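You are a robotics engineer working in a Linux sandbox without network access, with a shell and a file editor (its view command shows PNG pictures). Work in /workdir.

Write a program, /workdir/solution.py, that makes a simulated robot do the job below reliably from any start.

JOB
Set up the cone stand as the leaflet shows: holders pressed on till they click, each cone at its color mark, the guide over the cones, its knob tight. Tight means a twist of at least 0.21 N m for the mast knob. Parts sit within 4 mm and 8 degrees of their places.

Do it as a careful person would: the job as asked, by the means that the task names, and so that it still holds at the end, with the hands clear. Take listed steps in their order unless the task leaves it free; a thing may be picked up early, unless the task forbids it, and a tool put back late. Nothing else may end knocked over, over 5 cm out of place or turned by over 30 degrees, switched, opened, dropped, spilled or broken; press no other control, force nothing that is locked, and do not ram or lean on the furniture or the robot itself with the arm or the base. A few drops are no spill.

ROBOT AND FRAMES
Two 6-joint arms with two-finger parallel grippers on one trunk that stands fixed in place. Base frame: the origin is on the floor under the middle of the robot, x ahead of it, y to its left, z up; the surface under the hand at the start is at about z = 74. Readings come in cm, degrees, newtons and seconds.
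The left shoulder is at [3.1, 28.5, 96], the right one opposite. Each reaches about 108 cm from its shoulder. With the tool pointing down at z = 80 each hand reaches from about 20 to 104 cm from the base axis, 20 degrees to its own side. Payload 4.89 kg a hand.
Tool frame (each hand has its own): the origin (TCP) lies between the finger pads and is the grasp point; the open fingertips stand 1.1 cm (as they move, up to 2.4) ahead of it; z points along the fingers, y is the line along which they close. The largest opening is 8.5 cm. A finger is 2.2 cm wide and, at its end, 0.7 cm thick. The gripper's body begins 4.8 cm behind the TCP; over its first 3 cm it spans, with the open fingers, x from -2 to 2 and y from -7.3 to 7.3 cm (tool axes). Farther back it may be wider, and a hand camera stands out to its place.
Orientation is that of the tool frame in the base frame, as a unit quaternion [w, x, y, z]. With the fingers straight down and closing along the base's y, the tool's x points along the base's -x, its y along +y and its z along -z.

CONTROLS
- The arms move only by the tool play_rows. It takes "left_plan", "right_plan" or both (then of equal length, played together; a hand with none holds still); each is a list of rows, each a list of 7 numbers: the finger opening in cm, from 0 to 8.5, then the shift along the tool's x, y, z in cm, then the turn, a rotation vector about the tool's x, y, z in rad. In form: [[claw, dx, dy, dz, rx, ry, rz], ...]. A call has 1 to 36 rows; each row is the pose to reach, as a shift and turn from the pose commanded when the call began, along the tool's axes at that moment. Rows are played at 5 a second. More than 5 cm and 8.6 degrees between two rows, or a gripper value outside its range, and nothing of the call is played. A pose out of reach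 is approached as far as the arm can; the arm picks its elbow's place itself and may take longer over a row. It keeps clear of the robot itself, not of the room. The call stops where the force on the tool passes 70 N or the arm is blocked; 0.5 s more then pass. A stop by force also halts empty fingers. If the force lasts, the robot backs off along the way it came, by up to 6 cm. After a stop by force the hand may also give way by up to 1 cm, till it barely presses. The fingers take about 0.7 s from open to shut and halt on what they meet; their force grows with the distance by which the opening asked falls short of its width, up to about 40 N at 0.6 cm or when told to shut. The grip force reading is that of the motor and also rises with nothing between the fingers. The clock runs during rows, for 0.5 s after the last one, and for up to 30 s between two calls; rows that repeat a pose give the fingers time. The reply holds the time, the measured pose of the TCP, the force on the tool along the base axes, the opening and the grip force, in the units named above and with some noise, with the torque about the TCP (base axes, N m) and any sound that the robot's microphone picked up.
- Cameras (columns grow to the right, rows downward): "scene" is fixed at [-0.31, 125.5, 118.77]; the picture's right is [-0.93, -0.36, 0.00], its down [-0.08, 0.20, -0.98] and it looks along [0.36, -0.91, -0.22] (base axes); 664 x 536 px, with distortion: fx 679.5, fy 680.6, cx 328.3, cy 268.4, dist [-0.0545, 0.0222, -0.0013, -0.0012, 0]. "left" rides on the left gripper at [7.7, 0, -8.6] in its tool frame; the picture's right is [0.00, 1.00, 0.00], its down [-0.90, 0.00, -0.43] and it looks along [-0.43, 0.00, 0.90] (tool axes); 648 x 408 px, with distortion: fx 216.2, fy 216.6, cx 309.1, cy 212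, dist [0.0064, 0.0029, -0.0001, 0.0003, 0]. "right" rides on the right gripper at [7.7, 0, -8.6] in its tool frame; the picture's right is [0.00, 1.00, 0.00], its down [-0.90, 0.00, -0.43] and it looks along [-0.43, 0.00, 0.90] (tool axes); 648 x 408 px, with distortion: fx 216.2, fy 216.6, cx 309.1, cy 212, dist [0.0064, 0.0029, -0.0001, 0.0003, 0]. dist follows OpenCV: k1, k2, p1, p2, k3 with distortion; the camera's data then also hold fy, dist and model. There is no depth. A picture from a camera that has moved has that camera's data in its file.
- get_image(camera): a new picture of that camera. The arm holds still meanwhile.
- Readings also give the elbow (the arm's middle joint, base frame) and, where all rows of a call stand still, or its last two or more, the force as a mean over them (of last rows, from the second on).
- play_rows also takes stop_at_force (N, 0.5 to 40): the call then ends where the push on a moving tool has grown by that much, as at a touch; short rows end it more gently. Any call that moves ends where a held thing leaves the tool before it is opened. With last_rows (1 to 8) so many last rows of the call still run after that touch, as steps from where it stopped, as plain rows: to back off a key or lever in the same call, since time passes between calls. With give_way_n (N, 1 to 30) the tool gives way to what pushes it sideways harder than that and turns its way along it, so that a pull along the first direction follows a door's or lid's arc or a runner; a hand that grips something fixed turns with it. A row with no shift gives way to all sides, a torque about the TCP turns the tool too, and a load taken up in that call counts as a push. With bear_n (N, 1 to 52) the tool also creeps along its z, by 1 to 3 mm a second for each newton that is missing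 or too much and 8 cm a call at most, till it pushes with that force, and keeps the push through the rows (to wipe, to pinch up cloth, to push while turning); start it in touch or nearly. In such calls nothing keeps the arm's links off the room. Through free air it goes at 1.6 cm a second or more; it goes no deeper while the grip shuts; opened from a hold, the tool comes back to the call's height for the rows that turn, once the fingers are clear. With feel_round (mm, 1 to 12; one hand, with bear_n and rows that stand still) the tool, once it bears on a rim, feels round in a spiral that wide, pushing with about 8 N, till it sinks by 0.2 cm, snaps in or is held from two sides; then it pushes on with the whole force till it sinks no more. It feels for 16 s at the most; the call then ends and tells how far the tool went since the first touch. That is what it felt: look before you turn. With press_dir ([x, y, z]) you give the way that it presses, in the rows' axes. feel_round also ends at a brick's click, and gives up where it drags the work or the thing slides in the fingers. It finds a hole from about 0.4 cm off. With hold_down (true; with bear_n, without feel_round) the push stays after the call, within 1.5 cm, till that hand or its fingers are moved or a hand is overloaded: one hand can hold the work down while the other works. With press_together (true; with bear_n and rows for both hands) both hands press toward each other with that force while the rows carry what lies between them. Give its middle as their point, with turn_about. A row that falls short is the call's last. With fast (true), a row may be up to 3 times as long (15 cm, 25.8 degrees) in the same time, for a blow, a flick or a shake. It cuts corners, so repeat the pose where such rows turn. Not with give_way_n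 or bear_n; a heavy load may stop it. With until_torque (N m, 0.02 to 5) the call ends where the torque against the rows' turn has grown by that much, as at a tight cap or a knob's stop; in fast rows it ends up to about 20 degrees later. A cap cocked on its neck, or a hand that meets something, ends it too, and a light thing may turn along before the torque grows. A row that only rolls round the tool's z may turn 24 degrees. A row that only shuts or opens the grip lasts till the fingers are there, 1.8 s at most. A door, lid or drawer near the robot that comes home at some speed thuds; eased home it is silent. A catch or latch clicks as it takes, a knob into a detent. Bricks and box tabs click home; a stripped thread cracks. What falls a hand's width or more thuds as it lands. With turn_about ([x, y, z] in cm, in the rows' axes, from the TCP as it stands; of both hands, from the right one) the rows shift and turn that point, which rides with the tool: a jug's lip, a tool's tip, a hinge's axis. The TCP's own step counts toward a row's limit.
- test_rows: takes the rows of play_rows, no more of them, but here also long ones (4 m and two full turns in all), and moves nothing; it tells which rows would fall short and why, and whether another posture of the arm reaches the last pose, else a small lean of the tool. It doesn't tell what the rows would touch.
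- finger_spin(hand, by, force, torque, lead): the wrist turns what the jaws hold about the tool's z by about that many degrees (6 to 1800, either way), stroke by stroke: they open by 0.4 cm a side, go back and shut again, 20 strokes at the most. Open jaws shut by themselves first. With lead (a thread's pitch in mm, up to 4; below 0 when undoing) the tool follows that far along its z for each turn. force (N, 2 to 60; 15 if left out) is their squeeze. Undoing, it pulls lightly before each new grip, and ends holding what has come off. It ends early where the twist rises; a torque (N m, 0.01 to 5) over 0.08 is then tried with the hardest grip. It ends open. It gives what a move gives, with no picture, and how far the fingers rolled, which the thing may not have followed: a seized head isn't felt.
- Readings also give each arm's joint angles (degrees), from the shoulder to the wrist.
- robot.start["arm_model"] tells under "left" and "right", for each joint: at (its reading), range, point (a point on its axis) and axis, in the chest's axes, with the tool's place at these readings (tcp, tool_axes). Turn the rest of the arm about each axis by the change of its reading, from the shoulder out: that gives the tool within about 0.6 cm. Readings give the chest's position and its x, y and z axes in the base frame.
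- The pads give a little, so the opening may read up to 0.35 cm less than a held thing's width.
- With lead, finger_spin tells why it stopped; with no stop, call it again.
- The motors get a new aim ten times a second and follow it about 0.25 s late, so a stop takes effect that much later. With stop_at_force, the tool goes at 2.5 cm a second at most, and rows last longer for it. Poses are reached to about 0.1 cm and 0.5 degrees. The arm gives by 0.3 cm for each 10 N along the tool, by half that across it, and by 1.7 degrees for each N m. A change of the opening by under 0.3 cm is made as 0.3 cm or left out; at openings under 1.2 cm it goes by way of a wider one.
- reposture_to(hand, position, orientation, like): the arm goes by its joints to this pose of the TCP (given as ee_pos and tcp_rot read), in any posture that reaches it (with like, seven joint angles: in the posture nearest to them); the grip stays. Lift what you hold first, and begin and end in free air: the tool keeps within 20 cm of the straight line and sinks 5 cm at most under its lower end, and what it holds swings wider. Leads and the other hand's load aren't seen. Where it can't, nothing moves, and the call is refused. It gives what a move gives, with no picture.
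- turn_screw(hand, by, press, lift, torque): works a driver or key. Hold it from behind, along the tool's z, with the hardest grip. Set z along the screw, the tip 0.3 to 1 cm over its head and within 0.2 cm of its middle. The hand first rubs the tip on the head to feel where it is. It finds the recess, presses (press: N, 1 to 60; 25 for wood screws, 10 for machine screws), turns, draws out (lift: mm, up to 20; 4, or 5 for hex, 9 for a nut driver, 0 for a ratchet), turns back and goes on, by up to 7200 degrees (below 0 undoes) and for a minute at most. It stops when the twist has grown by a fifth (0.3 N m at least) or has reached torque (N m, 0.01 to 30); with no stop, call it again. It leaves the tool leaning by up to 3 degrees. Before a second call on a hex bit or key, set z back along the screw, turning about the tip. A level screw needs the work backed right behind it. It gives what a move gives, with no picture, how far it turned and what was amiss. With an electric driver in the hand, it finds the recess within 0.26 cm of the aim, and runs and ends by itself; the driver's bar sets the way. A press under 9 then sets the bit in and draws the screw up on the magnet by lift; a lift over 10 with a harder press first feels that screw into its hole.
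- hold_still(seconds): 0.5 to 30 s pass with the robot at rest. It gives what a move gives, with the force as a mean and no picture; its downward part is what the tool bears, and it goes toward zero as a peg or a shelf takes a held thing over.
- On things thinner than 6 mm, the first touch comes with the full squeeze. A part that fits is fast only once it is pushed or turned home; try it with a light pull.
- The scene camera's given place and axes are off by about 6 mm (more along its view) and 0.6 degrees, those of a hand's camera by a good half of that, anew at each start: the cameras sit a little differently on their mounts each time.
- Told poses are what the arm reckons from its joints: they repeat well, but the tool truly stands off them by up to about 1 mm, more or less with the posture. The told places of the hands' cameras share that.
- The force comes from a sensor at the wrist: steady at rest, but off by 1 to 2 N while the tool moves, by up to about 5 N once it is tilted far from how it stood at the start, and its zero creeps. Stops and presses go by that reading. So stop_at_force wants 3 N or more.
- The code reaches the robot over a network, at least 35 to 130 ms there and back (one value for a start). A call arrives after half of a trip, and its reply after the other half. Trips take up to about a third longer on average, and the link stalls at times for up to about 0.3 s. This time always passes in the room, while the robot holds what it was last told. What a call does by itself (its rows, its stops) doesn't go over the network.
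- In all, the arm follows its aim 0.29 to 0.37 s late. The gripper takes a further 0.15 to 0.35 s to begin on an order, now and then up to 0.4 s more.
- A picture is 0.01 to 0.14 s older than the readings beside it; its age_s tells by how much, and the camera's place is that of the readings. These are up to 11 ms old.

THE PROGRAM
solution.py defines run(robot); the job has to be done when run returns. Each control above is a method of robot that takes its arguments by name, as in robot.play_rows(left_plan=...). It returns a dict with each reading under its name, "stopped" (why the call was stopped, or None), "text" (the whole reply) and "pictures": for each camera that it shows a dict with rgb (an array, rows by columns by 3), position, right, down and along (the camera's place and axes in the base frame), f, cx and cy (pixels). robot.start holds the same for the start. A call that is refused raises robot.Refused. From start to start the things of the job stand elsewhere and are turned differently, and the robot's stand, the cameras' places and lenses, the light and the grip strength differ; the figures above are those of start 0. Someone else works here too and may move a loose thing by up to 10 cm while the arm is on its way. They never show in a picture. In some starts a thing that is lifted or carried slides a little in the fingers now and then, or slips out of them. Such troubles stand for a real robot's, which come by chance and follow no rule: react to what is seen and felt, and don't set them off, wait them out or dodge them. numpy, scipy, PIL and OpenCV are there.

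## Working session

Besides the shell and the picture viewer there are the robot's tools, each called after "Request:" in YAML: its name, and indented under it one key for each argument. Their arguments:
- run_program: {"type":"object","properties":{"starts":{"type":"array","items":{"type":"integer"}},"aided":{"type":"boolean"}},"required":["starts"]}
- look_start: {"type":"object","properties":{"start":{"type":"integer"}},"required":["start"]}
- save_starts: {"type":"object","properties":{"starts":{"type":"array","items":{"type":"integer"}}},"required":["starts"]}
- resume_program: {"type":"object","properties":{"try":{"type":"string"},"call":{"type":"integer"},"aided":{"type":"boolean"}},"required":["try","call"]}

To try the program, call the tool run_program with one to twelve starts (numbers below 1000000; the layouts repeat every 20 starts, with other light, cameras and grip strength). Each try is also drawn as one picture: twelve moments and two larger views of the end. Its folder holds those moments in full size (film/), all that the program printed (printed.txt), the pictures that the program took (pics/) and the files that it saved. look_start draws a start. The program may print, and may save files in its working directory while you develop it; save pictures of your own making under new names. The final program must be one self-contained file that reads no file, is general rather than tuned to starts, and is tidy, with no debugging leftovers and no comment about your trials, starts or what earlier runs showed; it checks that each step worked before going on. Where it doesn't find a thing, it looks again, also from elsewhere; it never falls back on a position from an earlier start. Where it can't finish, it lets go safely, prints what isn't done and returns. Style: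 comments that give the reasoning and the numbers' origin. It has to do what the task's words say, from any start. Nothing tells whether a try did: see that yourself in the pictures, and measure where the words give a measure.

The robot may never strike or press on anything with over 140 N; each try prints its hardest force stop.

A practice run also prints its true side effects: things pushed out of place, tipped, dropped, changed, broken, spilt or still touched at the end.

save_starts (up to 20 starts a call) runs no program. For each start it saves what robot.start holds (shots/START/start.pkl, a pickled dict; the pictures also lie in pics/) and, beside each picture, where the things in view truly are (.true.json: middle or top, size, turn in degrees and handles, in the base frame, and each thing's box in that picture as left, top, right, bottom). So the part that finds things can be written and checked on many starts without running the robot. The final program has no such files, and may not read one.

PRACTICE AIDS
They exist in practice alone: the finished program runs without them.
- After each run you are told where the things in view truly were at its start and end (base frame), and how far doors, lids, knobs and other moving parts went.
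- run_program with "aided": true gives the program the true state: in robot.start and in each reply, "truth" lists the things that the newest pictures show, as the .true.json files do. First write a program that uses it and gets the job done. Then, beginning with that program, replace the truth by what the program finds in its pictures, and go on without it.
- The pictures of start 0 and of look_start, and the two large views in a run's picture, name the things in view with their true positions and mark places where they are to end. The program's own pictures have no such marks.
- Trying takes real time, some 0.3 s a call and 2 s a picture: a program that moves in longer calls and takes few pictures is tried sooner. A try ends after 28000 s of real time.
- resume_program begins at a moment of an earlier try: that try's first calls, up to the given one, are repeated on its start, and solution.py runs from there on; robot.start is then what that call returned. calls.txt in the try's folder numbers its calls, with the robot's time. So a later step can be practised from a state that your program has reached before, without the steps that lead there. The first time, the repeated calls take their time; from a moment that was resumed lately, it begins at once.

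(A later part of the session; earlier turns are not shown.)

```bash
cd /workdir/dev; sed -n 1,300p p6_job.py
```

```text
# ---------------------------------------------------------------- moving the hands and the parts

def slant(tool):
    """The cost of a hand that doesn't point straight down; near level, or with one finger under the other, it won't do."""
    tilt = 180 - tool.tilt
    return tilt / 50 + (tilt / 70) ** 2 if tilt < 73 and abs(tool.R[2, 1]) < 0.75 else np.inf


class Workplace:
    """Both hands over the board: getting about, looking, picking up and setting down."""

    def __init__(self, robot):
        self.hands = [Hand(robot, "left"), Hand(robot, "right")]
        self.scene = None
        self.marks = None   # the colours of the base's four marks

    def held(self, hand):
        return next((part for part in self.scene.parts if part.carrier is hand), None)

    def nearest_hand(self, point):
        return min(self.hands, key=lambda hand: flat(point - hand.shoulder))

    # ------------------------------------------------------------ getting about

    def park(self, hand):
        """Beside the board's near corner, out of the other hand's way."""
        goal = Pose((42, 45 * hand.outward, 108), DOWN)
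        if np.linalg.norm(hand.pose.p - goal.p) > 2:
            self.travel(hand, goal, alone=False)

    def travel(self, hand, goal, alone=True):
        """Up, over and down, no higher than it takes to clear everything: what slips then hasn't far to fall."""
        for other in self.hands:
            if alone and other is not hand:
                self.park(other)
        part = self.held(hand)
        opening = hand.width if part else max(hand.width, hand.opening)

        def over(pose, z):   # far out, the arm can't lift as high as near its shoulder
            raised = (pose.shifted(Z * rise) for rise in np.arange(z - pose.p[2], 0, -1.0))
            return next((tool for tool in raised if hand.reaches(tool, stretch=0.99)), pose)

        lowest = min(hand.pose.p[2], goal.p[2])
        if flat(goal.p - hand.pose.p) > 3 and (not part or self.scene.one(BASE).lost):
            # An empty hand crosses above all, in case something has been moved into its way.
            lowest = self.scene.ceiling() + (part.kind.top if part else 0)
        for z, pull in itertools.product(lowest + np.arange(0, 40.0), (0, 8, 16)):
            a, b = over(hand.pose, z), over(goal, z)
            via = between(a, b, 0.5)
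            stops = [a, via.shifted((-pull, 0, max(z - via.p[2], 0))), b] if pull else [a, b]
            tools = [a] + [tool for start, end in zip(stops, stops[1:]) for tool in line(start, end, 1.5)]
            if hand.reaches(*tools[1:], stretch=0.995) and min(self.scene.clearance(hand, tools, opening, part, part and part.local)) > 0.9:
                for stop in (*stops, goal):
                    if np.linalg.norm(stop.p - hand.pose.p) > 0.3 or stop is b:
                        hand.move(stop, 2.0 if part else 3.5)   # gently with a load
                return
        raise Trouble(f"no free way for the {hand.side} hand")

    def look_from(self, hand, place, yaw=0.0, lean=0.0):
        """A picture with the TCP at that place, or as near to it as the hand gets freely."""
        place = np.append(place[:2], max(place[2], self.scene.ceiling() - 1))
        for back, up in sorted(itertools.product(range(0, 30, 3), range(0, 24, 3)), key=sum):
            tool = Pose(place + back * unit((hand.shoulder - place) * (1, 1, 0)) + up * Z, tool_axes(yaw, lean))
            if hand.reaches(tool) and min(self.scene.clearance(hand, [tool], 8.5)) > 2:
                self.travel(hand, tool)
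                return hand.look()
        raise Trouble(f"no place for the {hand.side} hand to look from")

    # ------------------------------------------------------------ finding the parts

    def survey(self):
        """Finds the board, calibrates both hand cameras on it and finds the parts."""
        for x, z in ((58, 110), (45, 115), (68, 115)):
            for hand in self.hands:
                hand.move(Pose((x, 24 * hand.outward, z), DOWN))
            board = find_board([hand.look() for hand in self.hands])
            if board:
                break
        else:
            raise Impasse("the board wasn't found")
        self.scene, regions, views = Scene(board), [], []
        for hand in self.hands:
            views.append(self.calibrate_camera(hand))
            regions.append(self.look_over(hand, 0))
        self.scene.find_leaflet(views + [near for _, _, (near, _, _) in regions])
        if not self.scene.take_stock(KIT, regions, 3):
            self.restock()

    def calibrate_camera(self, hand):
        """Finds the error of the camera's mount from the base and the guide, seen under rolls and tilts.

        Returns the first picture, which shows the middle of the board and what is behind it.
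        """
        scene = self.scene
        parts = base, _ = scene.one(BASE), scene.one(GUIDE)
        before = None if base.lost else base.pose
        for attempt in range(4):
            for part in parts:
                part.lose()
            first = self.look_from(hand, scene.board @ (4, 5 * attempt * hand.outward, 28))
            if not scene.take_stock((BASE, GUIDE), [(scene.board.p, (20, 22), [first])], 2 if attempt else 1):
                continue
            views = [self.look_from(hand, scene.board @ (x, 0, 19), yaw, lean)
                     for yaw, lean, x in ((0, -20, -1), (80, 0, -3), (0, 25, -6), (-80, 0, -3), (0, 0, -1))]
            things = [(part.kind.shape, Belief(part.pose, (1, 1, 0.3, 0.05, 0.05, 2))) for part in parts]
            mount, poses = calibrate(views, things, hand.mount)
            scores = [agreement(part.kind.shape, pose, [view]) for part, pose in zip(parts, poses) for view in views]
            print("  ", hand.side, mount.p, np.degrees(rotvec(mount.R)), [p.p for p in poses], np.round(scores, 2))  # DEV
            if min(scores) > FAIR:   # else one of the two was moved between the pictures
                break
        else:
            raise Impasse("the base and the guide weren't both found")
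        hand.mount = mount
        # The arms disagree by about 1 mm; the second one takes the first one's frame.
        if before and np.linalg.norm(poses[0].p - before.p) < 0.4:
            hand.bias = poses[0].p - before.p
            hand.pose = hand.pose.shifted(-hand.bias)
        for part, pose in zip(parts, poses):
            part.put(pose.shifted(-hand.bias))
        scene.board.p[2] = base.pose.p[2]
        scene.blocks[GUIDE] = GUIDE.blocks, parts[1].pose
        patch = np.array([(MARK_X + x, y, PLATE_TOP) for x in (-0.3, 0, 0.3) for y in (-1.5, -1.2, -0.9, 0.9, 1.2, 1.5)])
        self.marks = [colour_at(poses[0] @ (patch + y * Y), views, ()) for y in PIN_Y]
        first.camera = first.told.shifted(-hand.bias) @ mount
        return first

    def look_over(self, hand, shift):
        """Three pictures of the hand's half of the board, as a region to search in."""
        board = self.scene.board
        views = [self.look_from(hand, board @ (x + shift, y * hand.outward, z))
                 for x, y, z in ((-3, 17, 25), (3, 29, 33), (-3, 40, 25))]
        return board @ (0, 24 * hand.outward, 0), (22 + abs(shift), 26 + abs(shift)), views

    def look_round(self, place):
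        """Three pictures of what lies round a place, as a region to search in."""
        above = np.append(place[:2], self.scene.board.p[2] + 22)
        hand = self.nearest_hand(place)
        return place, (16, 16), [self.look_from(hand, above + shift) for shift in ((-3, 11, 0), (9, 0, 3), (-3, -11, 0))]

    def restock(self, place=None):
        """After a change: checks the loose parts round that place and looks for the lost ones, further and further."""
        scene = self.scene
        for shift in (0, 8, -8) if place is None else (None, 0, 8, -8):
            regions = [self.look_round(place)] if shift is None else [self.look_over(hand, shift) for hand in self.hands]
            for part in scene.known():
                middle, half, views = min(regions, key=lambda region: flat(region[0] - part.middle))
                near = not part.carrier and (np.abs(part.middle - middle)[:2] < half).all()
                if near and scene.shows(part, views) and scene.track(part, views) < FAIR:
                    part.lose()
            if scene.take_stock(KIT, regions):
                return
        raise Impasse("not found: " + ", ".join(part.kind.name for part in scene.parts if part.lost))

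    # ------------------------------------------------------------ choosing a grip

    def best_turn(self, hand, part, pose, tool_in_part, opening, mounting=False, give=0.0):
        """(cost, tool in the part's frame): the part's like turn that suits the hand best at that pose.

        The hand may stay up to give higher than the grip asks, to keep its fingertips off the ground.
        """
        kind, choice = part.kind, (np.inf, None)
        rise = kind.clear + 2 if mounting else 4
        likes = [pose @ like @ tool_in_part for like in kind.turns]
        for least, tool in sorted(((slant(tool) + abs(heading(tool)) / 200, tool) for tool in likes), key=lambda item: item[0]):
            if least >= choice[0]:
                break
            if not hand.reaches(tool):
                continue
            lift = np.clip(0.12 - self.scene.clearance(hand, [tool], opening - 2)[0], 0, give) if give else 0
            tool = tool.shifted(Z * lift)
            tools = [tool, tool.shifted(Z * rise / 2), tool.shifted(Z * rise), tool.shifted(-4 * tool.up)]
            if mounting and kind is KNOB:   # it has to be turned as well
                tools += [pose @ Pose(R=turn(Z, a)) @ pose.inv() @ tool for a in (-45, 45)]
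            if hand.reaches(*tools):
                room, things = self.scene.clearance(hand, tools, opening, part)
                stretch = max(hand.wrist(tool)[1] for tool in tools)
                cost = least + max(0.8 - things, 0) + 3 * max(stretch - 0.8, 0) + lift
                if room > 0.05 and things > 0.1 and cost < choice[0]:
                    choice = cost, pose.inv() @ tool
        return choice

    def plan(self, part, start, goal, mounting=False):
        """(cost, hand, tool in the part's frame, width) of the best grip that is free at both poses of the part."""
        def least(hold):
            return hold[0] + sum(min(slant(pose @ like @ hold[1]) for like in part.kind.turns) for pose in (start, goal))

        choice = (np.inf, None, None, None)
        for bound, (extra, tool, width) in sorted(((least(hold), hold) for hold in part.kind.holds), key=lambda item: item[0]):
            for hand in self.hands if bound < choice[0] else ():
                cost, grip = self.best_turn(hand, part, start, tool, width + 2, give=0.9)
                if cost < choice[0]:
                    cost += extra + 0.25 * (hand is not self.nearest_hand(start.p))
                    cost += self.best_turn(hand, part, goal, grip, width + 1.3, mounting)[0]
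                    choice = min(choice, (cost, hand, grip, width), key=lambda item: item[0])
        return choice

    def better_rest(self, part, seat, cost):
        """(plan, pose) to set a fallen part down so that it can be taken to its seat at well under that cost, or None."""
        scene, kind = self.scene, part.kind
        others = scene.screens(part)
        spots = scene.board @ [(x, y, 0) for x in range(-6, 7, 3) for y in range(-33, 34, 3)]
        merit = np.minimum(gap(spots + 0.5 * Z, others), 12) - flat(spots - part.middle) / 10 - np.abs(spots[:, 0] - 58) / 10
        chosen = []
        for spot in spots[np.argsort(-merit)]:   # roomy, near and in easy reach
            if len(chosen) < 3 and all(flat(spot - other) > 8 for other in chosen):
                chosen.append(spot)
        upright = [] if kind in (MAST, ROD) else [(0, a) for a in ((0, 80, -80) if kind is GUIDE else (0,))]
        lying = [(kind.lying, a) for a in range(0, 360, 45)] if kind is not KNOB else []   # the knob would roll away
        for ways, spot in itertools.product((upright, lying), chosen):
            options = []
            for pose in (kind.resting(*way).shifted(spot) for way in ways):
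                if gap(pose @ kind.shape.hull, others).min() > 1:
                    plan = self.plan(part, part.pose, pose.shifted(0.25 * Z))
                    then = self.plan(part, pose, seat, True)[0] if plan[1] else np.inf
                    options += [(-plan[0] - 2 * then, plan, pose)] if then < cost - 1.5 else []
            if options:
                return best(options)[1:]
        return None

    # ------------------------------------------------------------ picking up and setting down

    def confirm(self, part):
        """Looks whether a loose part is still in its place, as someone may have moved it; returns the pictures."""
        hand = self.nearest_hand(part.middle)
        above = np.append(part.middle[:2], 2 * part.middle[2] - self.scene.board.p[2] + 11)
        shifts = [7 * hand.outward * Y]
        if part.pose.tilt > 5:   # from beyond both its ends and from aside; the camera is 7.7 short of the TCP
            along = unit(part.pose.up * (1, 1, 0))
            aside = np.cross(Z, along) * (1 if along[1] > 0 else -1)
            shifts = [np.minimum(shift + 7.7 * X, (9, 99, 0)) for shift in (18 * along, 11 * aside, -18 * along)]
        views = [self.look_from(hand, above + shift) for shift in shifts]
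        if self.scene.track(part, views) < FAIR:
            part.lose()
            raise Trouble("it isn't where it was")
        return views

    def pick(self, part, views, hand, tool, width):
        """Grips a loose part with the tool at that pose in its frame, looking again on the way."""
        scene, kind = self.scene, part.kind
        planned = part.pose @ tool
        print("   pick", kind.name, hand.side, "heading", round(heading(planned)), "lean", round(angle(tool.up, -Z)), "tool tilt", round(angle(planned.up, -Z)))  # DEV
        hand.opening = width + 2.0
        self.travel(hand, planned.shifted(-max(kind.top - kind.tips + 1.5, 4) * planned.up))
        for final in (False, True):
            views = [hand.look()] + ([] if final else views)
            if scene.track(part, views) < FAINT and (not final or scene.shows(part, views)):
                part.lose()
                raise Trouble("it was gone when the hand got there")
            grasp = part.pose @ tool
            if flat(grasp.p - planned.p) > 1.2 or angle(grasp.up, planned.up) > 8:
                raise Trouble("it lies otherwise than it seemed from afar")
            if not final:
                hand.move(grasp.shifted(grasp.up * ((hand.pose.p - grasp.p) @ grasp.up)))
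                hand.feel(grasp.p - hand.pose.p, 8)
                if np.linalg.norm(grasp.p - hand.pose.p) > 0.5:
                    raise Trouble("the fingers met something on their way round it")
        if flat(grasp.p - hand.pose.p) > 0.12:
            hand.move(Pose((*grasp.p[:2], hand.pose.p[2]), grasp.R))
        hand.jaws(0)
        if abs(hand.width - width) > 0.45:
            raise Trouble(f"the fingers shut to {hand.width} cm, not to {width}")
        hand.gripped, part.home = hand.width, part.pose
        hand.look()  # DEV
        # The pads centre the part and turn it square to themselves.
        pad, square_on = tool @ (0, 0, fingertip(width) - 1.1), hand.pose.inv() @ part.pose
        R = swing(square_on.R @ tool.R[:, 1], Y) @ square_on.R
        part.put(hand.pose @ Pose((square_on @ pad) * (1, 0, 1) - R @ pad, R), hand)

    def check_grip(self, hand, part, view):
        """Measures the held part anew. It can slide along the pads and swing between them.

        One picture tells distance poorly, so a slide is believed only where it agrees clearly better.
        """
        if not hand.holds():
            raise Trouble("it has left the fingers")
        shape, pad, fits = part.kind.aloft or part.kind.shape, part.local.inv() @ (0, 0, fingertip(hand.width) - 1.1), []
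        for handicap, sigma, reaches in ((0, (0.02, 0.02, 0.02, 0.4, 0.1, 1), (3, 2, 1.5)),
                                         (0.1, (0.2, 0.02, 0.5, 0.4, 4, 1), (16, 12, 10, 8, 6, 4, 3, 2, 1.5, 1.5))):
            pose = fit(shape, Belief(part.pose, sigma, hand.pose.R, pad), [view], reaches=reaches)
            fits.append((agreement(shape, pose, [view]) - handicap, pose))
            seen = hand.pose.inv() @ pose  # DEV
            print("   grip", part.kind.name, handicap, round(fits[-1][0] + handicap, 2), "pad", seen @ pad - part.local @ pad, "foot", seen.p - part.local.p, "rot", np.degrees(rotvec(seen.R @ part.local.R.T)), "w", hand.width, view.no)  # DEV
        part.put(best(fits)[1], hand)

    def let_go(self, hand, part):
        hand.jaws(hand.width + 1.3)
        hand.move(hand.pose.shifted(-max(part.kind.top - part.kind.tips + 2, 4) * hand.pose.up), 2)

    def set_down(self, hand, part, pose):
        """Lowers the held part to that pose by feel, and lets it go."""
        _, grip = self.best_turn(hand, part, pose.shifted(0.25 * Z), part.local.inv(), hand.width + 1.3)
        self.travel(hand, (pose @ (grip or part.local.inv())).shifted(3.5 * Z))
        self.check_grip(hand, part, hand.look())
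        hand.feel(-Z * ((part.pose @ part.kind.shape.hull)[:, 2].min() - (pose @ part.kind.shape.hull)[:, 2].min() + 0.4), 4)
        part.put(part.pose)
        self.let_go(hand, part)

    def fetch(self, part, seat):
        """Grips a loose part so that it can be taken to its seat; returns the hand.
```

```bash
cd /workdir/dev; sed -n 300,600p p6_job.py
```

```text
        A fallen part is first stood up, or laid down another way round, where that gives a better grip.
        """
        for _ in range(4):
            views = self.confirm(part)
            cost, *plan = self.plan(part, part.pose, seat, True)
            detour = (part.pose.tilt > 40 and part.kind not in (MAST, ROD) or cost > 9) and self.better_rest(part, seat, cost)
            print("   plan", round(cost, 2), detour and (detour[1].p, round(detour[1].tilt)))  # DEV
            if not detour:
                break
            (_, hand, *grip), pose = detour
            self.pick(part, views, hand, *grip)
            self.set_down(hand, part, pose)
        if cost == np.inf or detour:
            raise Trouble("there is no free grip on it")
        self.pick(part, views, *plan)
        return plan[0]

    def free_hands(self):
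        """After trouble: puts back what is still held, and draws the fingers out of what is not."""
        for hand in self.hands:
            part = self.held(hand)
            if part and hand.holds():
                try:
                    hand.move(hand.pose.shifted(4 * Z), 2)
                    self.set_down(hand, part, part.home)
                except Trouble:
                    if self.held(hand) and hand.holds():
                        hand.feel(-40 * Z, 3)   # no way back: down onto whatever is below
            if self.held(hand):
                part.lose()
                hand.wait(2)   # what fell may still be rolling
            hand.jaws(max(hand.opening, min(hand.width + 1.3, 8.5)))
            if self.scene.clearance(hand, [hand.pose], hand.opening)[1] < 1.5:
                hand.move(hand.pose.shifted(-5 * hand.pose.up), 2)


# ---------------------------------------------------------------- putting the stand together

# Offsets to try in turn when a part misses its mouth: the fits forgive about 1 mm.
PECKS = [np.zeros(3)] + [turn(Z, a) @ X * r for r, n in ((0.13, 6), (0.26, 12)) for a in np.arange(n) * 360 / n]


class Job(Workplace):
    def seat_pose(self, part, target, seat):
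        """Where the part is to go: in line with the mouth of its target, which may lean in its play."""
        mouth = target.pose @ (seat + Z * part.kind.mouth)
        up = unit(mouth - self.scene.one(BASE).pose @ (SOCKET_X, 0, PLATE_TOP)) if part.kind is KNOB else Z
        return Pose(mouth - up * part.kind.mouth, swing(Z, up) @ turn(Z, target.pose.yaw))

    def measure(self, part, views):
        """Measures a part of the stand anew, after all that it rests on; returns the agreement, None if it is hidden."""
        scene, shape = self.scene, part.kind.shape
        if part.carrier:
            self.measure(part.carrier, views)
            play = 0.05 if part.kind is HOLDER else 1.5
            belief = Belief(part.carrier.pose @ part.seat, (0.1, 0.1, 0.03, play, play, 3))
        else:
            belief = Belief(part.pose, (0.5, 0.5, 0.02, 0.05, 0.05, 2))
        screens = [(other.kind.shape, other.pose) for other in scene.known() if other is not part]
        if not scene.shows(part, views):
            return None
        starts = [part.pose]
        if part.kind is GUIDE:   # its long bar swings further in its play than a fit reaches
            ways = [Pose(R=belief.pose.R @ turn(Z, a)) for a in range(-10, 11, 2)]
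            starts.append(next(search(shape, ways, belief.pose.p, (1, 1), views, screens)))
        poses = [fit(shape, belief, views, screens, (9, 6, 4, 3, 2, 1.5, 1.5), start) for start in starts]
        score, pose = best((agreement(shape, pose, views, screens), pose) for pose in poses)
        print("   measure", part.kind.name, round(score, 2), "moved", pose.p - part.pose.p, "top", pose @ (0, 0, part.kind.top), "yaw", round(pose.yaw, 1), "tilt", round(pose.tilt, 1), views[-1].no)  # DEV
        if score < FAINT or pose.tilt > 6:
            return 0
        if part.kind is not HOLDER:   # the base tells a holder's place better than the holder does
            part.put(pose, part.carrier)
        return score

    def in_place(self, hand, part):
        """Whether the part is seen on its seat: from where the hand is, else from the sides."""
        if (self.measure(part, [hand.look()]) or 0) > GOOD:
            return True
        above = part.pose @ (0, 0, part.kind.top + 9)
        for shifts in (((0, 6, 0), (0, -6, 0)), ((5, 0, 4), (-5, 0, 4))):
            if (self.measure(part, [self.look_from(hand, above + shift) for shift in shifts]) or 0) > FAIR:
                return True
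        return False

    def join(self, hand, part, target, seat):
        """Brings the held part into the mouth of its target; returns the force that the wrist read in free air."""
        kind = part.kind
        _, grip = self.best_turn(hand, part, self.seat_pose(part, target, seat), part.local.inv(), hand.width + 1.3, True)
        if grip is None:
            raise Trouble("its place is out of reach")
        like = grip @ part.local

        def over(height, side=(0, 0, 0)):
            pose = self.seat_pose(part, target, seat)
            return (pose @ like @ part.local.inv()).shifted(pose.up * height + side)

        for tries, offset in enumerate(PECKS):
            if tries % 4 == 0:
                # What is held hides the wobbly top of the mast, so that is seen from both sides first.
                views = []
                for side in (-4, 4, 0) if target.kind in (MAST, ROD, GUIDE) else (0,):
                    tool = over(kind.clear + 1.5, side * over(0).R[:, 1])
                    if not side or hand.reaches(tool, stretch=0.99) and min(self.scene.clearance(hand, [tool], hand.width, part, part.local)) > 1:
                        self.travel(hand, tool)
                        views.append(hand.look())
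                self.check_grip(hand, part, views[-1])
                if self.measure(target.carrier if kind is CONE else target, views) == 0:
                    self.scene.one(BASE).lose()
                    raise Trouble("the stand isn't where it was")
            hand.move(over(kind.clear + 0.3, offset), 2)
            free = hand.force
            hand.feel(over(kind.mouth - 1, offset).p - hand.pose.p, 15 if kind is HOLDER else 5)
            sunk = over(kind.mouth).p[2] - hand.pose.p[2]
            print("   peck", tries, "sunk", round(sunk, 2), "off", (hand.pose.p - over(kind.mouth - sunk).p)[:2], hand.force, hand.stopped and "stop")  # DEV
            if not hand.holds():
                raise Trouble("it has left the fingers")
            if sunk > 0.3:
                return free
            hand.move(hand.pose.shifted(Z * (kind.clear + 0.3 - kind.mouth + sunk)), 1)
        raise Trouble("it doesn't go in")

    def press_home(self, hand, part, seat, free):
        """Pushes the part down to its seat (a pose); a holder has to click as well."""
        kind = part.kind
        hand.clicked = False
        hand.feel(-Z * (part.pose.p[2] - seat.p[2] - 0.3), kind.push)
        for force in (kind.push, kind.push, 1.2 * kind.push + 2, 1.4 * kind.push + 4):
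            hand.press(-Z, force, 1.4 + max(part.pose.p[2] - seat.p[2], 0))
            left = part.pose.p[2] - seat.p[2]
            print("   press", force, "left", part.pose.p - seat.p, hand.force, hand.clicked)  # DEV
            if left < -1.5:
                raise Trouble("it went past its seat")
            if left < 0.25 and hand.force[2] - free[2] > force / 2 and (hand.clicked or kind is not HOLDER):
                return
        # Pulling a holder off its pin again would lift the base.
        raise (Impasse if kind is HOLDER else Trouble)("it doesn't go home")

    def tighten(self, hand, knob, guide):
        """Screws the knob down in strokes about its own axis, in small steps once the twist rises."""
        seat = self.seat_pose(knob, guide, HUB_TOP * Z)
        axis = Pose(knob.pose.p, seat.R)
        grip, proud = axis.inv() @ hand.pose, knob.pose.p[2] - seat.p[2]

        def tool(a):   # it sinks by 0.2 a turn, twice the pitch, so that it keeps a light push on the thread
            return axis @ Pose(Z * a * 0.2 / 360, turn(Z, a)) @ grip

        def swung():
            return (axis.inv() @ hand.pose @ grip.inv()).yaw

        def swing_to(goal, step=8.0, **options):
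            arc = np.linspace(swung(), goal, int(np.ceil(abs(goal - swung()) / step)) + 1)[1:]
            hand.play([tool(a) for a in (*arc, goal)], **options)

        def twist():
            return (hand.torque + np.cross(hand.pose.p - axis.p, hand.force) / 100) @ axis.up

        def free(half):
            tools = [tool(a) for a in np.linspace(-half, half, 9)]
            return hand.reaches(*tools) and self.scene.clearance(hand, tools, KNOB.width + 1, knob)[0] > 1

        half = next((half for half in (80, 60) if free(half)), 45)
        zero, wary, firm = twist(), 0, 0
        # The thread runs with 0.03 N m for six turns; then the twist grows by 0.012 N m a degree.
        # The aim is 0.33; a weak grip may slip on the flutes before, so 20 degrees at over 0.26 do as well.
        for _ in range(10 * 180 // half + 60):
            if swung() < 4 - half:
                hand.jaws(KNOB.width + 1)
                axis, proud = axis.shifted(-axis.up * proud), 0   # from now on the fingers stay just over the hub
                swing_to(half, 20, fast=True)
                zero = twist()
                hand.jaws(0)
            if wary:
                swing_to(swung() - 4)
            else:
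                swing_to(-half, until_torque=0.1)
            wary = 8 if hand.stopped or twist() - zero > 0.1 else max(wary - 1, 0)
            firm += twist() - zero > 0.26
            print("   turn", round(swung()), round(twist() - zero, 3), hand.width, hand.force, wary, bool(hand.stopped))  # DEV
            if twist() - zero > 0.33 or firm == 5:
                break
        else:
            raise Impasse("it doesn't get tight")
        # The twist has dragged the guide to the end of its play; the knob, being tight, takes it back.
        swing_to(swung() + 6, 2)
        for _ in range(5):
            seen = self.measure(guide, [hand.look()])
            askew = wrap(guide.pose.yaw - self.scene.one(BASE).pose.yaw) if seen else -3 * (twist() - zero > -0.02)
            print("   askew", askew, twist() - zero)  # DEV
            if abs(askew) < 1.5 or twist() - zero < -0.1:
                break
            swing_to(swung() - np.clip(askew, -5, 5), 2)

    def mount(self, part, target, seat):
        """Takes a loose part to its seat, a point in the target's frame, and looks whether it stays there."""
        print("MOUNT", part.kind.name, part.pose.p)  # DEV
        hand = self.fetch(part, self.seat_pose(part, target, seat))
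        free = self.join(hand, part, target, seat)
        try:
            if part.kind is KNOB:
                self.tighten(hand, part, target)
            else:
                self.press_home(hand, part, self.seat_pose(part, target, seat), free)
        except Impasse:
            part.put(part.pose)
            raise
        hand.relax(free)
        part.seat = Pose(seat, turn(Z, 90 * round((part.pose.yaw - target.pose.yaw) / 90)))
        part.put(target.pose @ part.seat, target)
        self.let_go(hand, part)
        if not self.in_place(hand, part) and part.kind not in (HOLDER, KNOB):   # these two were felt to be fast
            part.lose()
            raise Trouble("it isn't seen in its place")

    def look_on_seat(self, part, seat):
        """A part that slipped close over its seat may have dropped onto it; it is then taken up from there."""
        _, _, views = self.look_round(seat.p)
        guesses = (seat.shifted(Z * height) for height in np.arange(0, part.kind.mouth + 1))
        score, pose = best(self.scene.refine(part.kind, guess, views, self.scene.screens()) for guess in guesses)
        print("   on seat", round(score, 2), pose.p - seat.p)  # DEV
        if score > GOOD:
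            part.put(pose)

    def step(self, kind, target, seat, choose=None):
        """Mounts one part of that kind; after trouble it takes stock and tries anew."""
        base, seat, part = self.scene.one(BASE), np.array(seat, float), None
        for _ in range(8):
            try:
                if part:
                    self.free_hands()
                    if part.lost and flat(part.pose.p - self.seat_pose(part, target, seat).p) < 7:
                        self.look_on_seat(part, self.seat_pose(part, target, seat))
                    self.restock((base if base.lost else part).middle)
                part = (choose or self.nearest_loose)(kind)
                self.mount(part, target, seat)
                return part
            except Trouble as trouble:
                print(f"Trouble with the {kind.name}: {trouble}.")
        raise Impasse(f"the {kind.name} couldn't be fitted")

    def nearest_loose(self, kind):
        return min(self.scene.loose(kind), key=lambda part: flat(part.middle - self.scene.one(BASE).middle))

    def next_cone(self, kind):
        """The loose cone for the first empty mark, by the pairing of all that are left whose colours agree best."""
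        cones = self.scene.loose(kind)

        def misfit(order):
            d = np.array([cone.colour - colour for cone, colour in zip(order, self.marks[-len(cones):])])
            light = d.mean(1)   # orange and brown differ mostly in lightness, which the lamps shift for all alike
            return np.sum((d - light[:, None]) ** 2) + 0.3 * np.sum((light - light.mean()) ** 2)
        print("   colours", np.round(sorted(misfit(o) for o in itertools.permutations(cones))[:2], 3))  # DEV
        return min(itertools.permutations(cones), key=misfit)[0]

    def assemble(self):
        """The leaflet's steps, in its order."""
        self.survey()
        base = self.scene.one(BASE)
        holders = [self.step(HOLDER, base, (0, y, PLATE_TOP)) for y in PIN_Y]
        for holder in holders:
            self.step(CONE, holder, (0, 0, FLANGE_TOP), self.next_cone)
        mast = self.step(MAST, base, (SOCKET_X, 0, PLATE_TOP))
        rod = self.step(ROD, mast, (0, 0, MAST_TOP - MAST_BORE))
        guide = self.step(GUIDE, rod, (0, 0, COLLAR_TOP))
        self.step(KNOB, guide, (0, 0, HUB_TOP))
        for hand in self.hands:
            self.park(hand)


def run(robot):
    job = Job(robot)
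    try:
        job.assemble()
        print("DONE")
    except (Trouble, Impasse) as trouble:
        print("GAVE UP", trouble)
        job.free_hands()
```

```bash
cd /workdir/dev; cat x_log.py; cat k5.py; cat dv.py; cat t5.py; cat sub.py; cat build.sh; ls ../runs
```

```text
# ---- DEV
import pickle, sys, time, traceback
np.set_printoptions(precision=3, suppress=True, linewidth=170)
LOG, JOB, LINES = [], [], []
_print = print
def print(*a, **k):
    t = ' '.join(str(x) for x in a); LINES.append(t); open('dev.txt', 'a').write(t + '\n')
def _pp(p): return None if p is None else (p.p, p.R)
_look = Hand.look
def _logged(self):
    v = _look(self)
    f = sys._getframe(1); tag = f.f_code.co_name + '<' + f.f_back.f_code.co_name
    LOG.append(dict(tag=tag, side=self.side, tool=_pp(self.pose), width=self.width, bias=self.bias, eye=_pp(self.eye), mount=_pp(self.mount),
                    parts=[(p.kind.name, p.pose.p, p.pose.R, p.carrier is self) for p in (JOB[0].scene.known() if JOB and JOB[0].scene else [])]))
    v.no = len(LOG) - 1
    return v
Hand.look = _logged
_init = Workplace.__init__
def _init2(self, robot):
    _init(self, robot); JOB.append(self)
Workplace.__init__ = _init2
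class Counted:
    def __init__(s, r, n=0): s.r, s.n, s.start = r, n, r.start; s.Refused = r.Refused
    def __getattr__(s, k):
        f = getattr(s.r, k)
        def g(**kw):
            s.n += 1
            r = f(**kw)
            if 'heard' in r['text']: print('   HEARD', s.n, r['text'][r['text'].index('heard'):][:90].split('\n')[0])
            return r
        return g
def snapshot(job, tag):
    sc = job.scene
    own = lambda c: None if c is None else ('hand', job.hands.index(c)) if isinstance(c, Hand) else ('part', sc.parts.index(c))
    st = dict(hands=[{k: _pp(v) if isinstance(v, Pose) else v for k, v in h.__dict__.items() if k != 'robot'} for h in job.hands],
              board=_pp(sc.board), marks=job.marks, blocks={k.name: (None, None, _pp(p)) for k, (s, p) in sc.blocks.items()}, leaflet=sc.room[-1][0] is LEAFLET and _pp(sc.room[-1][1]),
              parts=[dict(kind=p.kind.name, carrier=own(p.carrier), local=_pp(p.local), colour=p.colour, lost=p.lost, seat=_pp(p.seat), home=_pp(p.home)) for p in sc.parts])
    n = job.hands[0].robot.n
    print('SNAP', tag, 'call', n, 'cpu', round(time.process_time()))
    pickle.dump(st, open(f'snap_{n}.pkl', 'wb'))
def restore(robot, path):
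    st = pickle.load(open(path, 'rb')); job = Job.__new__(Job); job.hands = []; JOB.append(job)
    for d in st['hands']:
        h = Hand.__new__(Hand); h.robot = robot; h.clicked = False; h.gripped = d['width']; h.__dict__.update(d)
        for k in ('mount', 'eye', 'pose'): setattr(h, k, Pose(*d[k]))
        job.hands.append(h)
    sc = job.scene = Scene(Pose(*st['board'])); job.marks = st['marks']; sc.parts = []
    kinds = {k.name: k for k in KIT}
    for d in st['parts']:
        p = Part(kinds[d['kind']]); p.local = Pose(*d['local']); p.colour = d['colour']; p.lost = d.get('lost', False)
        for k in ('seat', 'home'): setattr(p, k, d.get(k) and Pose(*d[k]))
        sc.parts.append(p)
    for d, p in zip(st['parts'], sc.parts):
        if d['carrier']: p.carrier = (job.hands if d['carrier'][0] == 'hand' else sc.parts)[d['carrier'][1]]
    for k, (_, _, p) in st['blocks'].items(): sc.blocks[kinds[k]] = (kinds[k].blocks, Pose(*p))
    if st.get('leaflet'): sc.room[-1] = (LEAFLET, Pose(*st['leaflet']))
    return job
for _cls, _name in ((Job, 'mount'), (Workplace, 'free_hands')):
    def _wrap(f, name):
        def g(self, *a, **k):
            if self.scene: snapshot(self, name + ' ' + ' '.join(x.kind.name for x in a[:1]))
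            return f(self, *a, **k)
        return g
    setattr(_cls, _name, _wrap(getattr(_cls, _name), _name))
def SUMMARY():
    key = [l[:130] for l in LINES if not l.startswith(('  ', 'SNAP', 'MOUNT'))]
    return 'pecks ' + ''.join(l.split()[1] + ' ' for l in LINES if l.startswith('   peck')) + '\n' + '\n'.join(key[-10:])
def devrun(f):
    try: f()
    finally:
        _print(SUMMARY()); pickle.dump(LOG, open('log.pkl', 'wb'))
_run = run
def run(robot): devrun(lambda: _run(Counted(robot)))
def rest_of(job):
    """continue an assembly from a restored state"""
    sc = job.scene; base = sc.one(BASE)
    on = lambda kind, t, y=None: next((p for p in sc.all(kind) if p.carrier is t and (y is None or abs(p.seat.p[1] - y) < 1)), None)
    holders = [on(HOLDER, base, y) or job.step(HOLDER, base, (0, y, PLATE_TOP)) for y in PIN_Y]
    for h in holders: on(CONE, h) or job.step(CONE, h, (0, 0, FLANGE_TOP), job.next_cone)
    mast = on(MAST, base) or job.step(MAST, base, (SOCKET_X, 0, PLATE_TOP))
    rod = on(ROD, mast) or job.step(ROD, mast, (0, 0, MAST_TOP - MAST_BORE))
    guide = on(GUIDE, rod) or job.step(GUIDE, rod, (0, 0, COLLAR_TOP))
    job.step(KNOB, guide, (0, 0, HUB_TOP))
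    for hand in job.hands: job.park(hand)
    print('DONE')

def run(robot):
    def f():
        job = restore(Counted(robot, 237), '/workdir/runs/021_start7/snap_237.pkl')
        job.hands[0].gripped = 4.25
        part = job.held(job.hands[0]); job.free_hands(); job.restock(part.middle); rest_of(job)
    devrun(f)
# dev helpers
import pickle,sys,os,glob,json,time
HERE=os.path.dirname(os.path.abspath(__file__))
for f in ('p1_geom.py','p2_models.py','p3_vision.py','p4_hand.py','p5_scene.py','p6_job.py'): exec(open(os.path.join(HERE,f)).read())
np.set_printoptions(precision=3,suppress=True,linewidth=170)
View.no=-1
KINDS={k.name:k for k in KIT}
def overlay(view,items,sc=3,crop=None,screens=(),g=0.7,label=''):
    im=cv2.resize(view.rgb[:,:,::-1],None,fx=sc,fy=sc,interpolation=cv2.INTER_CUBIC); im=(255*(np.clip(im,0,255)/255)**g).astype(np.uint8)
    allp=[]
    for shape,pose in items:
        e,n,o,w=view.match(shape,pose,2,[s for s in screens if s[1] is not pose])
        if not len(e): continue
        uv=(view.project(e[:,:3])+0.5)*sc-0.5; allp.append(uv)
        for p,oo,ww in zip(uv,o,w):
            c=(0,255,0) if ww>0.3 and abs(oo)<0.8 else (0,200,255) if ww>0.3 else (0,0,255)
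            cv2.circle(im,(int(p[0]*16),int(p[1]*16)),14,c,-1,cv2.LINE_AA,4)
    if crop:
        c=np.vstack(allp) if allp else np.array([[300*sc,200*sc]]); c=(c.max(0)+c.min(0))/2
        im=cv2.getRectSubPix(im,crop,(float(int(c[0])),float(int(c[1]))))
    cv2.putText(im,label,(3,14),0,0.5,(0,255,255),1)
    return im
def sheet(ims,cols,out='/tmp/a.png'):
    h=max(i.shape[0] for i in ims); w=max(i.shape[1] for i in ims)
    ims=[cv2.copyMakeBorder(i,0,h-i.shape[0],0,w-i.shape[1],0) for i in ims]
    while len(ims)%cols: ims.append(ims[0]*0)
    cv2.imwrite(out,np.vstack([np.hstack(ims[i:i+cols]) for i in range(0,len(ims),cols)]))
def load(name,final=True):
    d=os.path.join(HERE,'../runs',name); log=pickle.load(open(d+'/log.pkl','rb'))
    files=[f for f in sorted(glob.glob(d+'/pics/*.json')) if not os.path.basename(f).startswith('000') and 'true' not in f and 'scene' not in f]
    files=files[-len(log):]; assert len(files)==len(log),(len(files),len(log))
    last={e['side']:e for e in log}; out=[]
    for i,(f,e) in enumerate(zip(files,log)):
        pic=json.load(open(f)); pic['rgb']=cv2.imread(f[:-5]+'.png')[:,:,::-1]
        c=last[e['side']] if final else e
        tool=Pose(*e['tool']).shifted(e['bias']-c['bias']); told=tool@Pose(*e['eye']) if 'eye' in e else camera_pose(pic).shifted(-c['bias'])
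        v=View(pic,told,Pose(*c['mount']),(gripper_shape(e['width']),tool)); v.tag=e['tag']; v.side=e['side']; v.tool=tool; v.width=e['width']; v.no=i; v.age=pic.get('age_s')
        v.parts=[(n,Pose(p,R),h) for n,p,R,h in e['parts']]; out.append(v)
    return out
def cut(v,point,half=40,sc=3,g=0.7,label=''):
    u=v.project(np.array(point,float)); im=cv2.getRectSubPix(v.rgb[:,:,::-1].copy(),(2*half,2*half),(float(u[0]),float(u[1])))
    im=cv2.resize(im,None,fx=sc,fy=sc,interpolation=cv2.INTER_CUBIC); im=(255*(np.clip(im,0,255)/255)**g).astype(np.uint8)
    cv2.putText(im,label or f'{v.no}',(3,14),0,0.5,(0,255,255),1); return im
def whole(v,sc=1,g=0.7):
    im=cv2.resize(v.rgb[:,:,::-1],None,fx=sc,fy=sc,interpolation=cv2.INTER_AREA); im=(255*(np.clip(im,0,255)/255)**g).astype(np.uint8)
    cv2.putText(im,f'{v.no} {v.tag}',(3,14),0,0.5,(0,255,255),1); return im
def scene_of(path):
    st=pickle.load(open(os.path.join(HERE,'../runs',path),'rb'))
    sc=Scene(Pose(*st['board'])); sc.parts=[]
    for d in st['parts']:
        p=Part(KINDS[d['kind']]); p.local=Pose(*d['local']); p.colour=d['colour']; p.lost=d.get('lost',False)
        for k in ('seat','home'): setattr(p,k,d.get(k) and Pose(*d[k]))
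        sc.parts.append(p)
    for d,p in zip(st['parts'],sc.parts):
        if d['carrier'] and d['carrier'][0]=='part': p.carrier=sc.parts[d['carrier'][1]]
        elif d['carrier']: p.local=Pose(*st['hands'][d['carrier'][1]]['pose'])@p.local; p.lost=True
    for k,(_,_,p) in st['blocks'].items(): sc.blocks[KINDS[k]]=(KINDS[k].blocks,Pose(*p))
    if st.get('leaflet'): sc.room[-1]=(LEAFLET,Pose(*st['leaflet']))
    return sc
# offline planning over all layouts; "fall" puts each part down at random first
exec(open('dv.py').read())
import io,contextlib
class FakeRobot:
    def __init__(s,d): s.start=d
def truth(s):
    th={}
    for c in ['scene','left','right']:
        for t in json.load(open(f'../shots/{s}/pics/000_{c}.true.json'))['things']: th[(t['name'],tuple(t['centre']))]=t
    return list(th.values())
def fake_move(self,goal,step=3.5): self.pose=goal; self.width=self.opening if self.opening else self.width; PATH.append(goal)
Hand.move=fake_move; Hand.look=lambda self:None
NM={'cone stand base':BASE,'thread guide':GUIDE,'thread cone':CONE,'lower mast':MAST,'mast rod':ROD,'cone holder':HOLDER,'mast knob':KNOB}
FALL='fall' in sys.argv; rng=np.random.default_rng(int(os.environ.get('SEED',0)))
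for s in [int(a) for a in sys.argv[1:] if a.isdigit()] or range(20):
    d=pickle.load(open(f'../shots/{s}/start.pkl','rb')); T=truth(s); job=Job(FakeRobot(d)); PATH=[]
    b=[t for t in T if t['name']=='cone stand board'][0]; sc=job.scene=Scene(Pose((*b['centre'][:2],74.9)))
    sc.room[-1]=LEAFLET,sc.board@Pose((21.5,0,-0.9),turn(Y,27))
    for t in T:
        k=NM.get(t['name'])
        if k:
            p=[p for p in sc.all(k) if p.lost][0]
            p.put(Pose((*t['centre'][:2],74.9+k.rest),turn(Z,t['yaw']+90 if k.period else 0))@Pose(({BASE:-1.75,GUIDE:2.9}.get(k,0),0,0)))
            if k.blocks: sc.blocks[k]=k.blocks,p.pose
    if sc.one(KNOB).lost: sc.one(KNOB).put(sc.board@Pose((-8,-20,0)))
    base=sc.one(BASE); out=[]; t0=time.time()
    def pick(part,hand,tool,width):
        kind=part.kind; planned=part.pose@tool; hand.opening=width+2
        job.travel(hand,planned.shifted(-max(kind.top-kind.tips+1.5,4)*planned.up)); hand.move(planned); hand.opening=0; hand.width=width; part.put(part.pose,hand)
        return f"{hand.side[0].upper()}{180-planned.tilt:.0f}/{heading(planned):.0f}"
    def release(part,hand):
        hand.opening=hand.width=hand.width+1.3; hand.move(hand.pose.shifted(-max(part.kind.top-part.kind.tips+2,4)*hand.pose.up))
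    def mount(part,target,seat):
        seat=np.array(seat,float); kind=part.kind; sp=job.seat_pose(part,target,seat); txt=kind.name[0]+':'; t1=time.time()
        fall=FALL and (kind not in (HOLDER,CONE) or rng.random()<.3)
        while fall:
            c=part.middle+rng.random()*(sp.p-part.middle)+rng.normal(0,6,3); c[2]=74.9; q=sc.board.inv()@c
            if q[0]<-14: continue
            pose=kind.resting(rng.choice([0,180]) if kind in (GUIDE,KNOB) else kind.lying,rng.random()*360,0 if q[0]<19 else -.9).shifted(c)
            if gap(pose@kind.shape.hull,sc.screens(part)+sc.room[2:]).min()>0.1: part.put(pose); txt+=f'({q[0]:.0f},{q[1]:.0f},{np.degrees(np.arctan2(*pose.R[1::-1,2 if pose.tilt%180>1 else 0])):.0f},t{pose.tilt:.0f})'; break
        try:
            for _ in range(4):
                cost,*plan=job.plan(part,part.pose,sp,True)
                detour=(part.pose.tilt>40 and kind not in (MAST,ROD) or cost>9) and job.better_rest(part,sp,cost)
                if not detour: break
                (_,hand,*grip),pose=detour; txt+=pick(part,hand,*grip)
                _,g=job.best_turn(hand,part,pose.shifted(.25*Z),part.local.inv(),hand.width+1.3)
                job.travel(hand,(pose@g).shifted(3.5*Z)); hand.move(pose@g); txt+=f'>{180-hand.pose.tilt:.0f}/{heading(hand.pose):.0f}(t{pose.tilt:.0f}) '; part.put(pose); release(part,hand)
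            if cost==np.inf: raise Trouble('no grip')
            hand=plan[0]; txt+=pick(part,*plan)
            _,g=job.best_turn(hand,part,sp,part.local.inv(),hand.width+1.3,True); goal=sp@g; n=0
            for side in (-4,4,0) if target.kind in (MAST,ROD,GUIDE) else (0,):
                tool=goal.shifted(Z*(kind.clear+1.5)+side*goal.R[:,1])
                if not side or hand.reaches(tool,stretch=0.99) and min(sc.clearance(hand,[tool],hand.width,part,part.local))>1: job.travel(hand,tool); n+=1
            txt+=f'>{180-goal.tilt:.0f}/{heading(goal):.0f}'+(f'v{n}' if target.kind in (MAST,ROD,GUIDE) and n<3 else '')+(f' c{cost:.1f} {time.time()-t1:.0f}s' if fall else '')
            hand.move(goal); part.put(sp,target); release(part,hand)
        except Trouble as t:
            txt+=f' FAIL {t}'; part.put(sp,target)
            for h in job.hands: h.pose=Pose((42,45*h.outward,108),DOWN)
        if fall or 'FAIL' in txt or not FALL and kind not in (HOLDER,CONE): out.append(txt)
    H=[]
    for y,h in zip(PIN_Y,sorted(sc.all(HOLDER),key=lambda p:flat(p.middle-base.middle))): mount(h,base,(0,y,PLATE_TOP)); H.append(h)
    for c,h in zip(sc.all(CONE),H): mount(c,h,(0,0,FLANGE_TOP))
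    m,r,g,k=[sc.one(k) for k in (MAST,ROD,GUIDE,KNOB)]
    mount(m,base,(SOCKET_X,0,PLATE_TOP)); mount(r,m,(0,0,11)); mount(g,r,(0,0,COLLAR_TOP)); mount(k,g,(0,0,HUB_TOP))
    print(s,sc.board.p[:2],' | '.join(out),f'{time.time()-t0:.0f}s',flush=True)
def sub(f,*pairs):
    s=open(f).read()
    for a,b in zip(pairs[::2],pairs[1::2]):
        assert s.count(a)==1,(f,a,s.count(a)); s=s.replace(a,b)
    open(f,'w').write(s)
def span(f,a,b,new):
    s=open(f).read(); assert s.count(a)==1,(f,a,s.count(a)); i=s.index(a); j=len(s) if b is None else s.index(b,i+1)
    open(f,'w').write(s[:i]+new+s[j:])
#!/bin/sh
cd /workdir/dev; cat p1_geom.py p2_models.py p3_vision.py p4_hand.py p5_scene.py p6_job.py "$@" > ../solution.py; python3 -m pyflakes ../solution.py 2>/dev/null | head; python3 -m py_compile ../solution.py
002_start1
003_start0
004_start0
005_start0
006_start0
007_start0
008_start0
009_start0
010_start1
010_start18
010_start6
011_start16
011_start18
011_start7
012_start7
013_start0
014_start0
015_start0
016_start0
017_start0
018_start0
019_start0
020_start0
021_start1
021_start2
021_start3
021_start4
021_start6
021_start7
022_start7
023_start7
024_start10
024_start11
024_start12
024_start2
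024_start5
024_start6
024_start8
024_start9
```

Request:
run_program:
  starts: [2,5,13,14]
  aided: true

```text
start 2: the program ran to its end; ended at 838 s after 504 calls; force stops 0; side effects: none; picture: runs/025_start2/film.png
truly, at the start (base frame, cm): cone stand base middle [72.9, 13.0, 78.7], turned -89.0 degrees; thread cone middle [72.2, 43.7, 80.6], turned -43.0 degrees; thread cone middle [58.7, 33.1, 80.6], turned -48.0 degrees; thread cone middle [70.2, 34.6, 80.6], turned 17.0 degrees; thread cone middle [59.9, 51.8, 80.6], turned -132.0 degrees; lower mast middle [77.2, -8.9, 81.9], turned -89.0 degrees; mast rod middle [77.3, -16.9, 82.7], turned -89.0 degrees; thread guide middle [57.4, 12.7, 77.0], turned -89.0 degrees; cone holder middle [57.7, -19.5, 77.1], turned -154.0 degrees; cone holder middle [52.6, -28.7, 77.1], turned -128.0 degrees; cone holder middle [68.7, -11.7, 77.1], turned 49.0 degrees; cone holder middle [71.2, -25.0, 77.1], turned -154.0 degrees; mast knob middle [58.8, -8.2, 75.8], turned -177.0 degrees; cone stand board middle [66.4, 12.9, 75.6], turned -89.0 degrees
truly, at the end (base frame, cm): cone stand base middle [72.9, 13.0, 78.7], turned -89.0 degrees; thread cone middle [71.0, 24.2, 82.7], turned -43.0 degrees; thread cone middle [71.0, 16.8, 82.7], turned -74.0 degrees; thread cone middle [71.1, 9.2, 82.7], turned -13.0 degrees; thread cone middle [71.3, 1.8, 82.7], turned -162.0 degrees; lower mast middle [77.4, 13.1, 83.5], turned -89.0 degrees; mast rod middle [77.0, 13.1, 95.3], turned -89.0 degrees; thread guide middle [73.9, 13.1, 100.7], turned -90.0 degrees; cone holder middle [71.0, 16.7, 78.7], turned -153.0 degrees; cone holder middle [71.3, 1.7, 78.7], turned -128.0 degrees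; cone holder middle [70.9, 24.2, 78.7], turned 49.0 degrees; cone holder middle [71.1, 9.3, 78.7], turned -154.0 degrees; mast knob middle [76.7, 13.1, 102.8], turned 167.0 degrees
pecks 0 0 0 0 0 0 0 0 0 1 0 1 0 0 
DONE

start 5: the program ran to its end; ended at 822 s after 491 calls; force stops 0; side effects: none; picture: runs/025_start5/film.png
truly, at the start (base frame, cm): cone stand base middle [62.8, 12.6, 78.7], turned -91.0 degrees; thread cone middle [65.3, 47.7, 80.6], turned 165.0 degrees; thread cone middle [44.6, 38.2, 80.6], turned 170.0 degrees; thread cone middle [59.6, 35.7, 80.6], turned -171.0 degrees; thread cone middle [55.3, 44.7, 80.6], turned -77.0 degrees; lower mast middle [66.3, -9.4, 81.9], turned -91.0 degrees; mast rod middle [66.2, -17.4, 82.7], turned -91.0 degrees; thread guide middle [47.2, 12.9, 77.0], turned -91.0 degrees; cone holder middle [41.6, -13.8, 77.1], turned -92.0 degrees; cone holder middle [47.9, -23.8, 77.1], turned 7.0 degrees; cone holder middle [50.8, -10.6, 77.1], turned -155.0 degrees; cone holder middle [58.6, -21.0, 77.1], turned 20.0 degrees; mast knob middle [43.2, -5.6, 75.8], turned 180.0 degrees; cone stand board middle [56.2, 12.8, 75.6], turned -91.0 degrees; cone stand leaflet middle [90.3, 14.9, 87.3], turned -90.0 degrees
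truly, at the end (base frame, cm): cone stand base middle [62.8, 12.6, 78.7], turned -91.0 degrees; thread cone middle [61.2, 23.9, 82.7], turned 165.0 degrees; thread cone middle [61.1, 16.3, 82.7], turned -160.0 degrees; thread cone middle [60.9, 8.9, 82.7], turned -141.0 degrees; thread cone middle [60.8, 1.4, 82.7], turned -47.0 degrees; lower mast middle [67.2, 12.6, 83.5], turned -91.0 degrees; mast rod middle [66.8, 12.6, 95.3], turned -91.0 degrees; thread guide middle [63.7, 12.7, 100.7], turned -92.0 degrees; cone holder middle [61.0, 16.4, 78.7], turned -92.0 degrees; cone holder middle [60.7, 1.5, 78.7], turned 5.0 degrees; cone holder middle [61.1, 23.9, 78.7], turned -154.0 degrees; cone holder middle [60.9, 9.0, 78.7], turned 20.0 degrees; mast knob middle [66.5, 12.6, 102.8], turned 166.0 degrees
pecks 0 0 0 0 0 0 0 0 0 0 0 0 
DONE

start 13: the program ran to its end; ended at 836 s after 496 calls; force stops 0; side effects: none; picture: runs/025_start13/film.png
truly, at the start (base frame, cm): cone stand base middle [72.7, 9.6, 78.7], turned -90.0 degrees; thread cone middle [70.2, 45.4, 80.6], turned -176.0 degrees; thread cone middle [56.9, 36.4, 80.6], turned -92.0 degrees; thread cone middle [69.0, 32.6, 80.6], turned -170.0 degrees; thread cone middle [59.7, 46.3, 80.6], turned -24.0 degrees; lower mast middle [76.8, -12.3, 81.9], turned -90.0 degrees; mast rod middle [76.8, -20.3, 82.7], turned -90.0 degrees; thread guide middle [57.2, 9.5, 77.0], turned -90.0 degrees; cone holder middle [52.6, -14.2, 77.1], turned -64.0 degrees; cone holder middle [54.4, -27.6, 77.1], turned 57.0 degrees; cone holder middle [64.9, -12.6, 77.1], turned -96.0 degrees; cone holder middle [69.7, -30.0, 77.1], turned 103.0 degrees; mast knob middle [58.8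, -9.0, 75.8], turned 90.0 degrees; cone stand board middle [66.2, 9.6, 75.6], turned -90.0 degrees
truly, at the end (base frame, cm): cone stand base middle [72.7, 9.6, 78.7], turned -90.0 degrees; thread cone middle [70.8, 20.8, 82.7], turned -178.0 degrees; thread cone middle [70.9, 13.3, 82.7], turned -122.0 degrees; thread cone middle [70.9, 5.9, 82.7], turned 160.0 degrees; thread cone middle [70.9, -1.6, 82.7], turned -9.0 degrees; lower mast middle [77.1, 9.6, 83.5], turned -90.0 degrees; mast rod middle [76.7, 9.6, 95.3], turned -90.0 degrees; thread guide middle [73.6, 9.6, 100.7], turned -91.0 degrees; cone holder middle [70.9, 13.3, 78.7], turned -66.0 degrees; cone holder middle [70.9, -1.7, 78.7], turned 57.0 degrees; cone holder middle [70.8, 20.8, 78.7], turned -97.0 degrees; cone holder middle [70.9, 5.8, 78.7], turned 104.0 degrees; mast knob middle [76.4, 9.5, 102.8], turned 74.0 degrees
pecks 0 0 0 0 0 0 0 0 0 0 0 0 
DONE

start 14: the program ran to its end; ended at 856 s after 530 calls; force stops 0; side effects: none; picture: runs/025_start14/film.png
truly, at the start (base frame, cm): cone stand base middle [62.8, -6.4, 78.7], turned -90.0 degrees; thread cone middle [63.8, 27.6, 80.6], turned 15.0 degrees; thread cone middle [43.6, 21.7, 80.6], turned 28.0 degrees; thread cone middle [59.2, 16.5, 80.6], turned -170.0 degrees; thread cone middle [54.4, 25.6, 80.6], turned -68.0 degrees; lower mast middle [66.9, -28.4, 81.9], turned -90.0 degrees; mast rod middle [66.9, -36.4, 82.7], turned -90.0 degrees; thread guide middle [47.3, -6.5, 77.0], turned -90.0 degrees; cone holder middle [42.0, -33.4, 77.1], turned 97.0 degrees; cone holder middle [43.3, -44.6, 77.1], turned -32.0 degrees; cone holder middle [53.5, -35.4, 77.1], turned 118.0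 degrees; cone holder middle [62.7, -43.9, 77.1], turned -35.0 degrees; mast knob middle [41.8, -26.4, 75.8], turned 174.0 degrees; cone stand board middle [56.3, -6.5, 75.6], turned -90.0 degrees; cone stand leaflet middle [86.2, -11.9, 87.3], turned -87.0 degrees
truly, at the end (base frame, cm): cone stand base middle [62.8, -6.4, 78.7], turned -90.0 degrees; thread cone middle [60.9, 4.8, 82.7], turned 16.0 degrees; thread cone middle [61.0, -2.7, 82.7], turned -2.0 degrees; thread cone middle [61.1, -10.1, 82.7], turned 160.0 degrees; thread cone middle [61.0, -17.7, 82.7], turned -53.0 degrees; lower mast middle [67.2, -6.4, 83.5], turned -90.0 degrees; mast rod middle [66.8, -6.4, 95.3], turned -90.0 degrees; thread guide middle [63.7, -6.4, 100.7], turned -90.0 degrees; cone holder middle [61.0, -2.7, 78.7], turned 98.0 degrees; cone holder middle [61.0, -17.7, 78.7], turned -33.0 degrees; cone holder middle [61.0, 4.8, 78.7], turned 118.0 degrees; cone holder middle [61.0, -10.2, 78.7], turned -49.0 degrees; mast knob middle [66.5, -6.4, 102.8], turned 155.0 degrees
pecks 0 0 0 0 0 0 0 0 0 0 0 0 
Trouble with the rod: stopped in row 10 (right hand): the held thing left the tool.
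Trouble with the knob: it lies otherwise than it seemed from afar.
DONE
```

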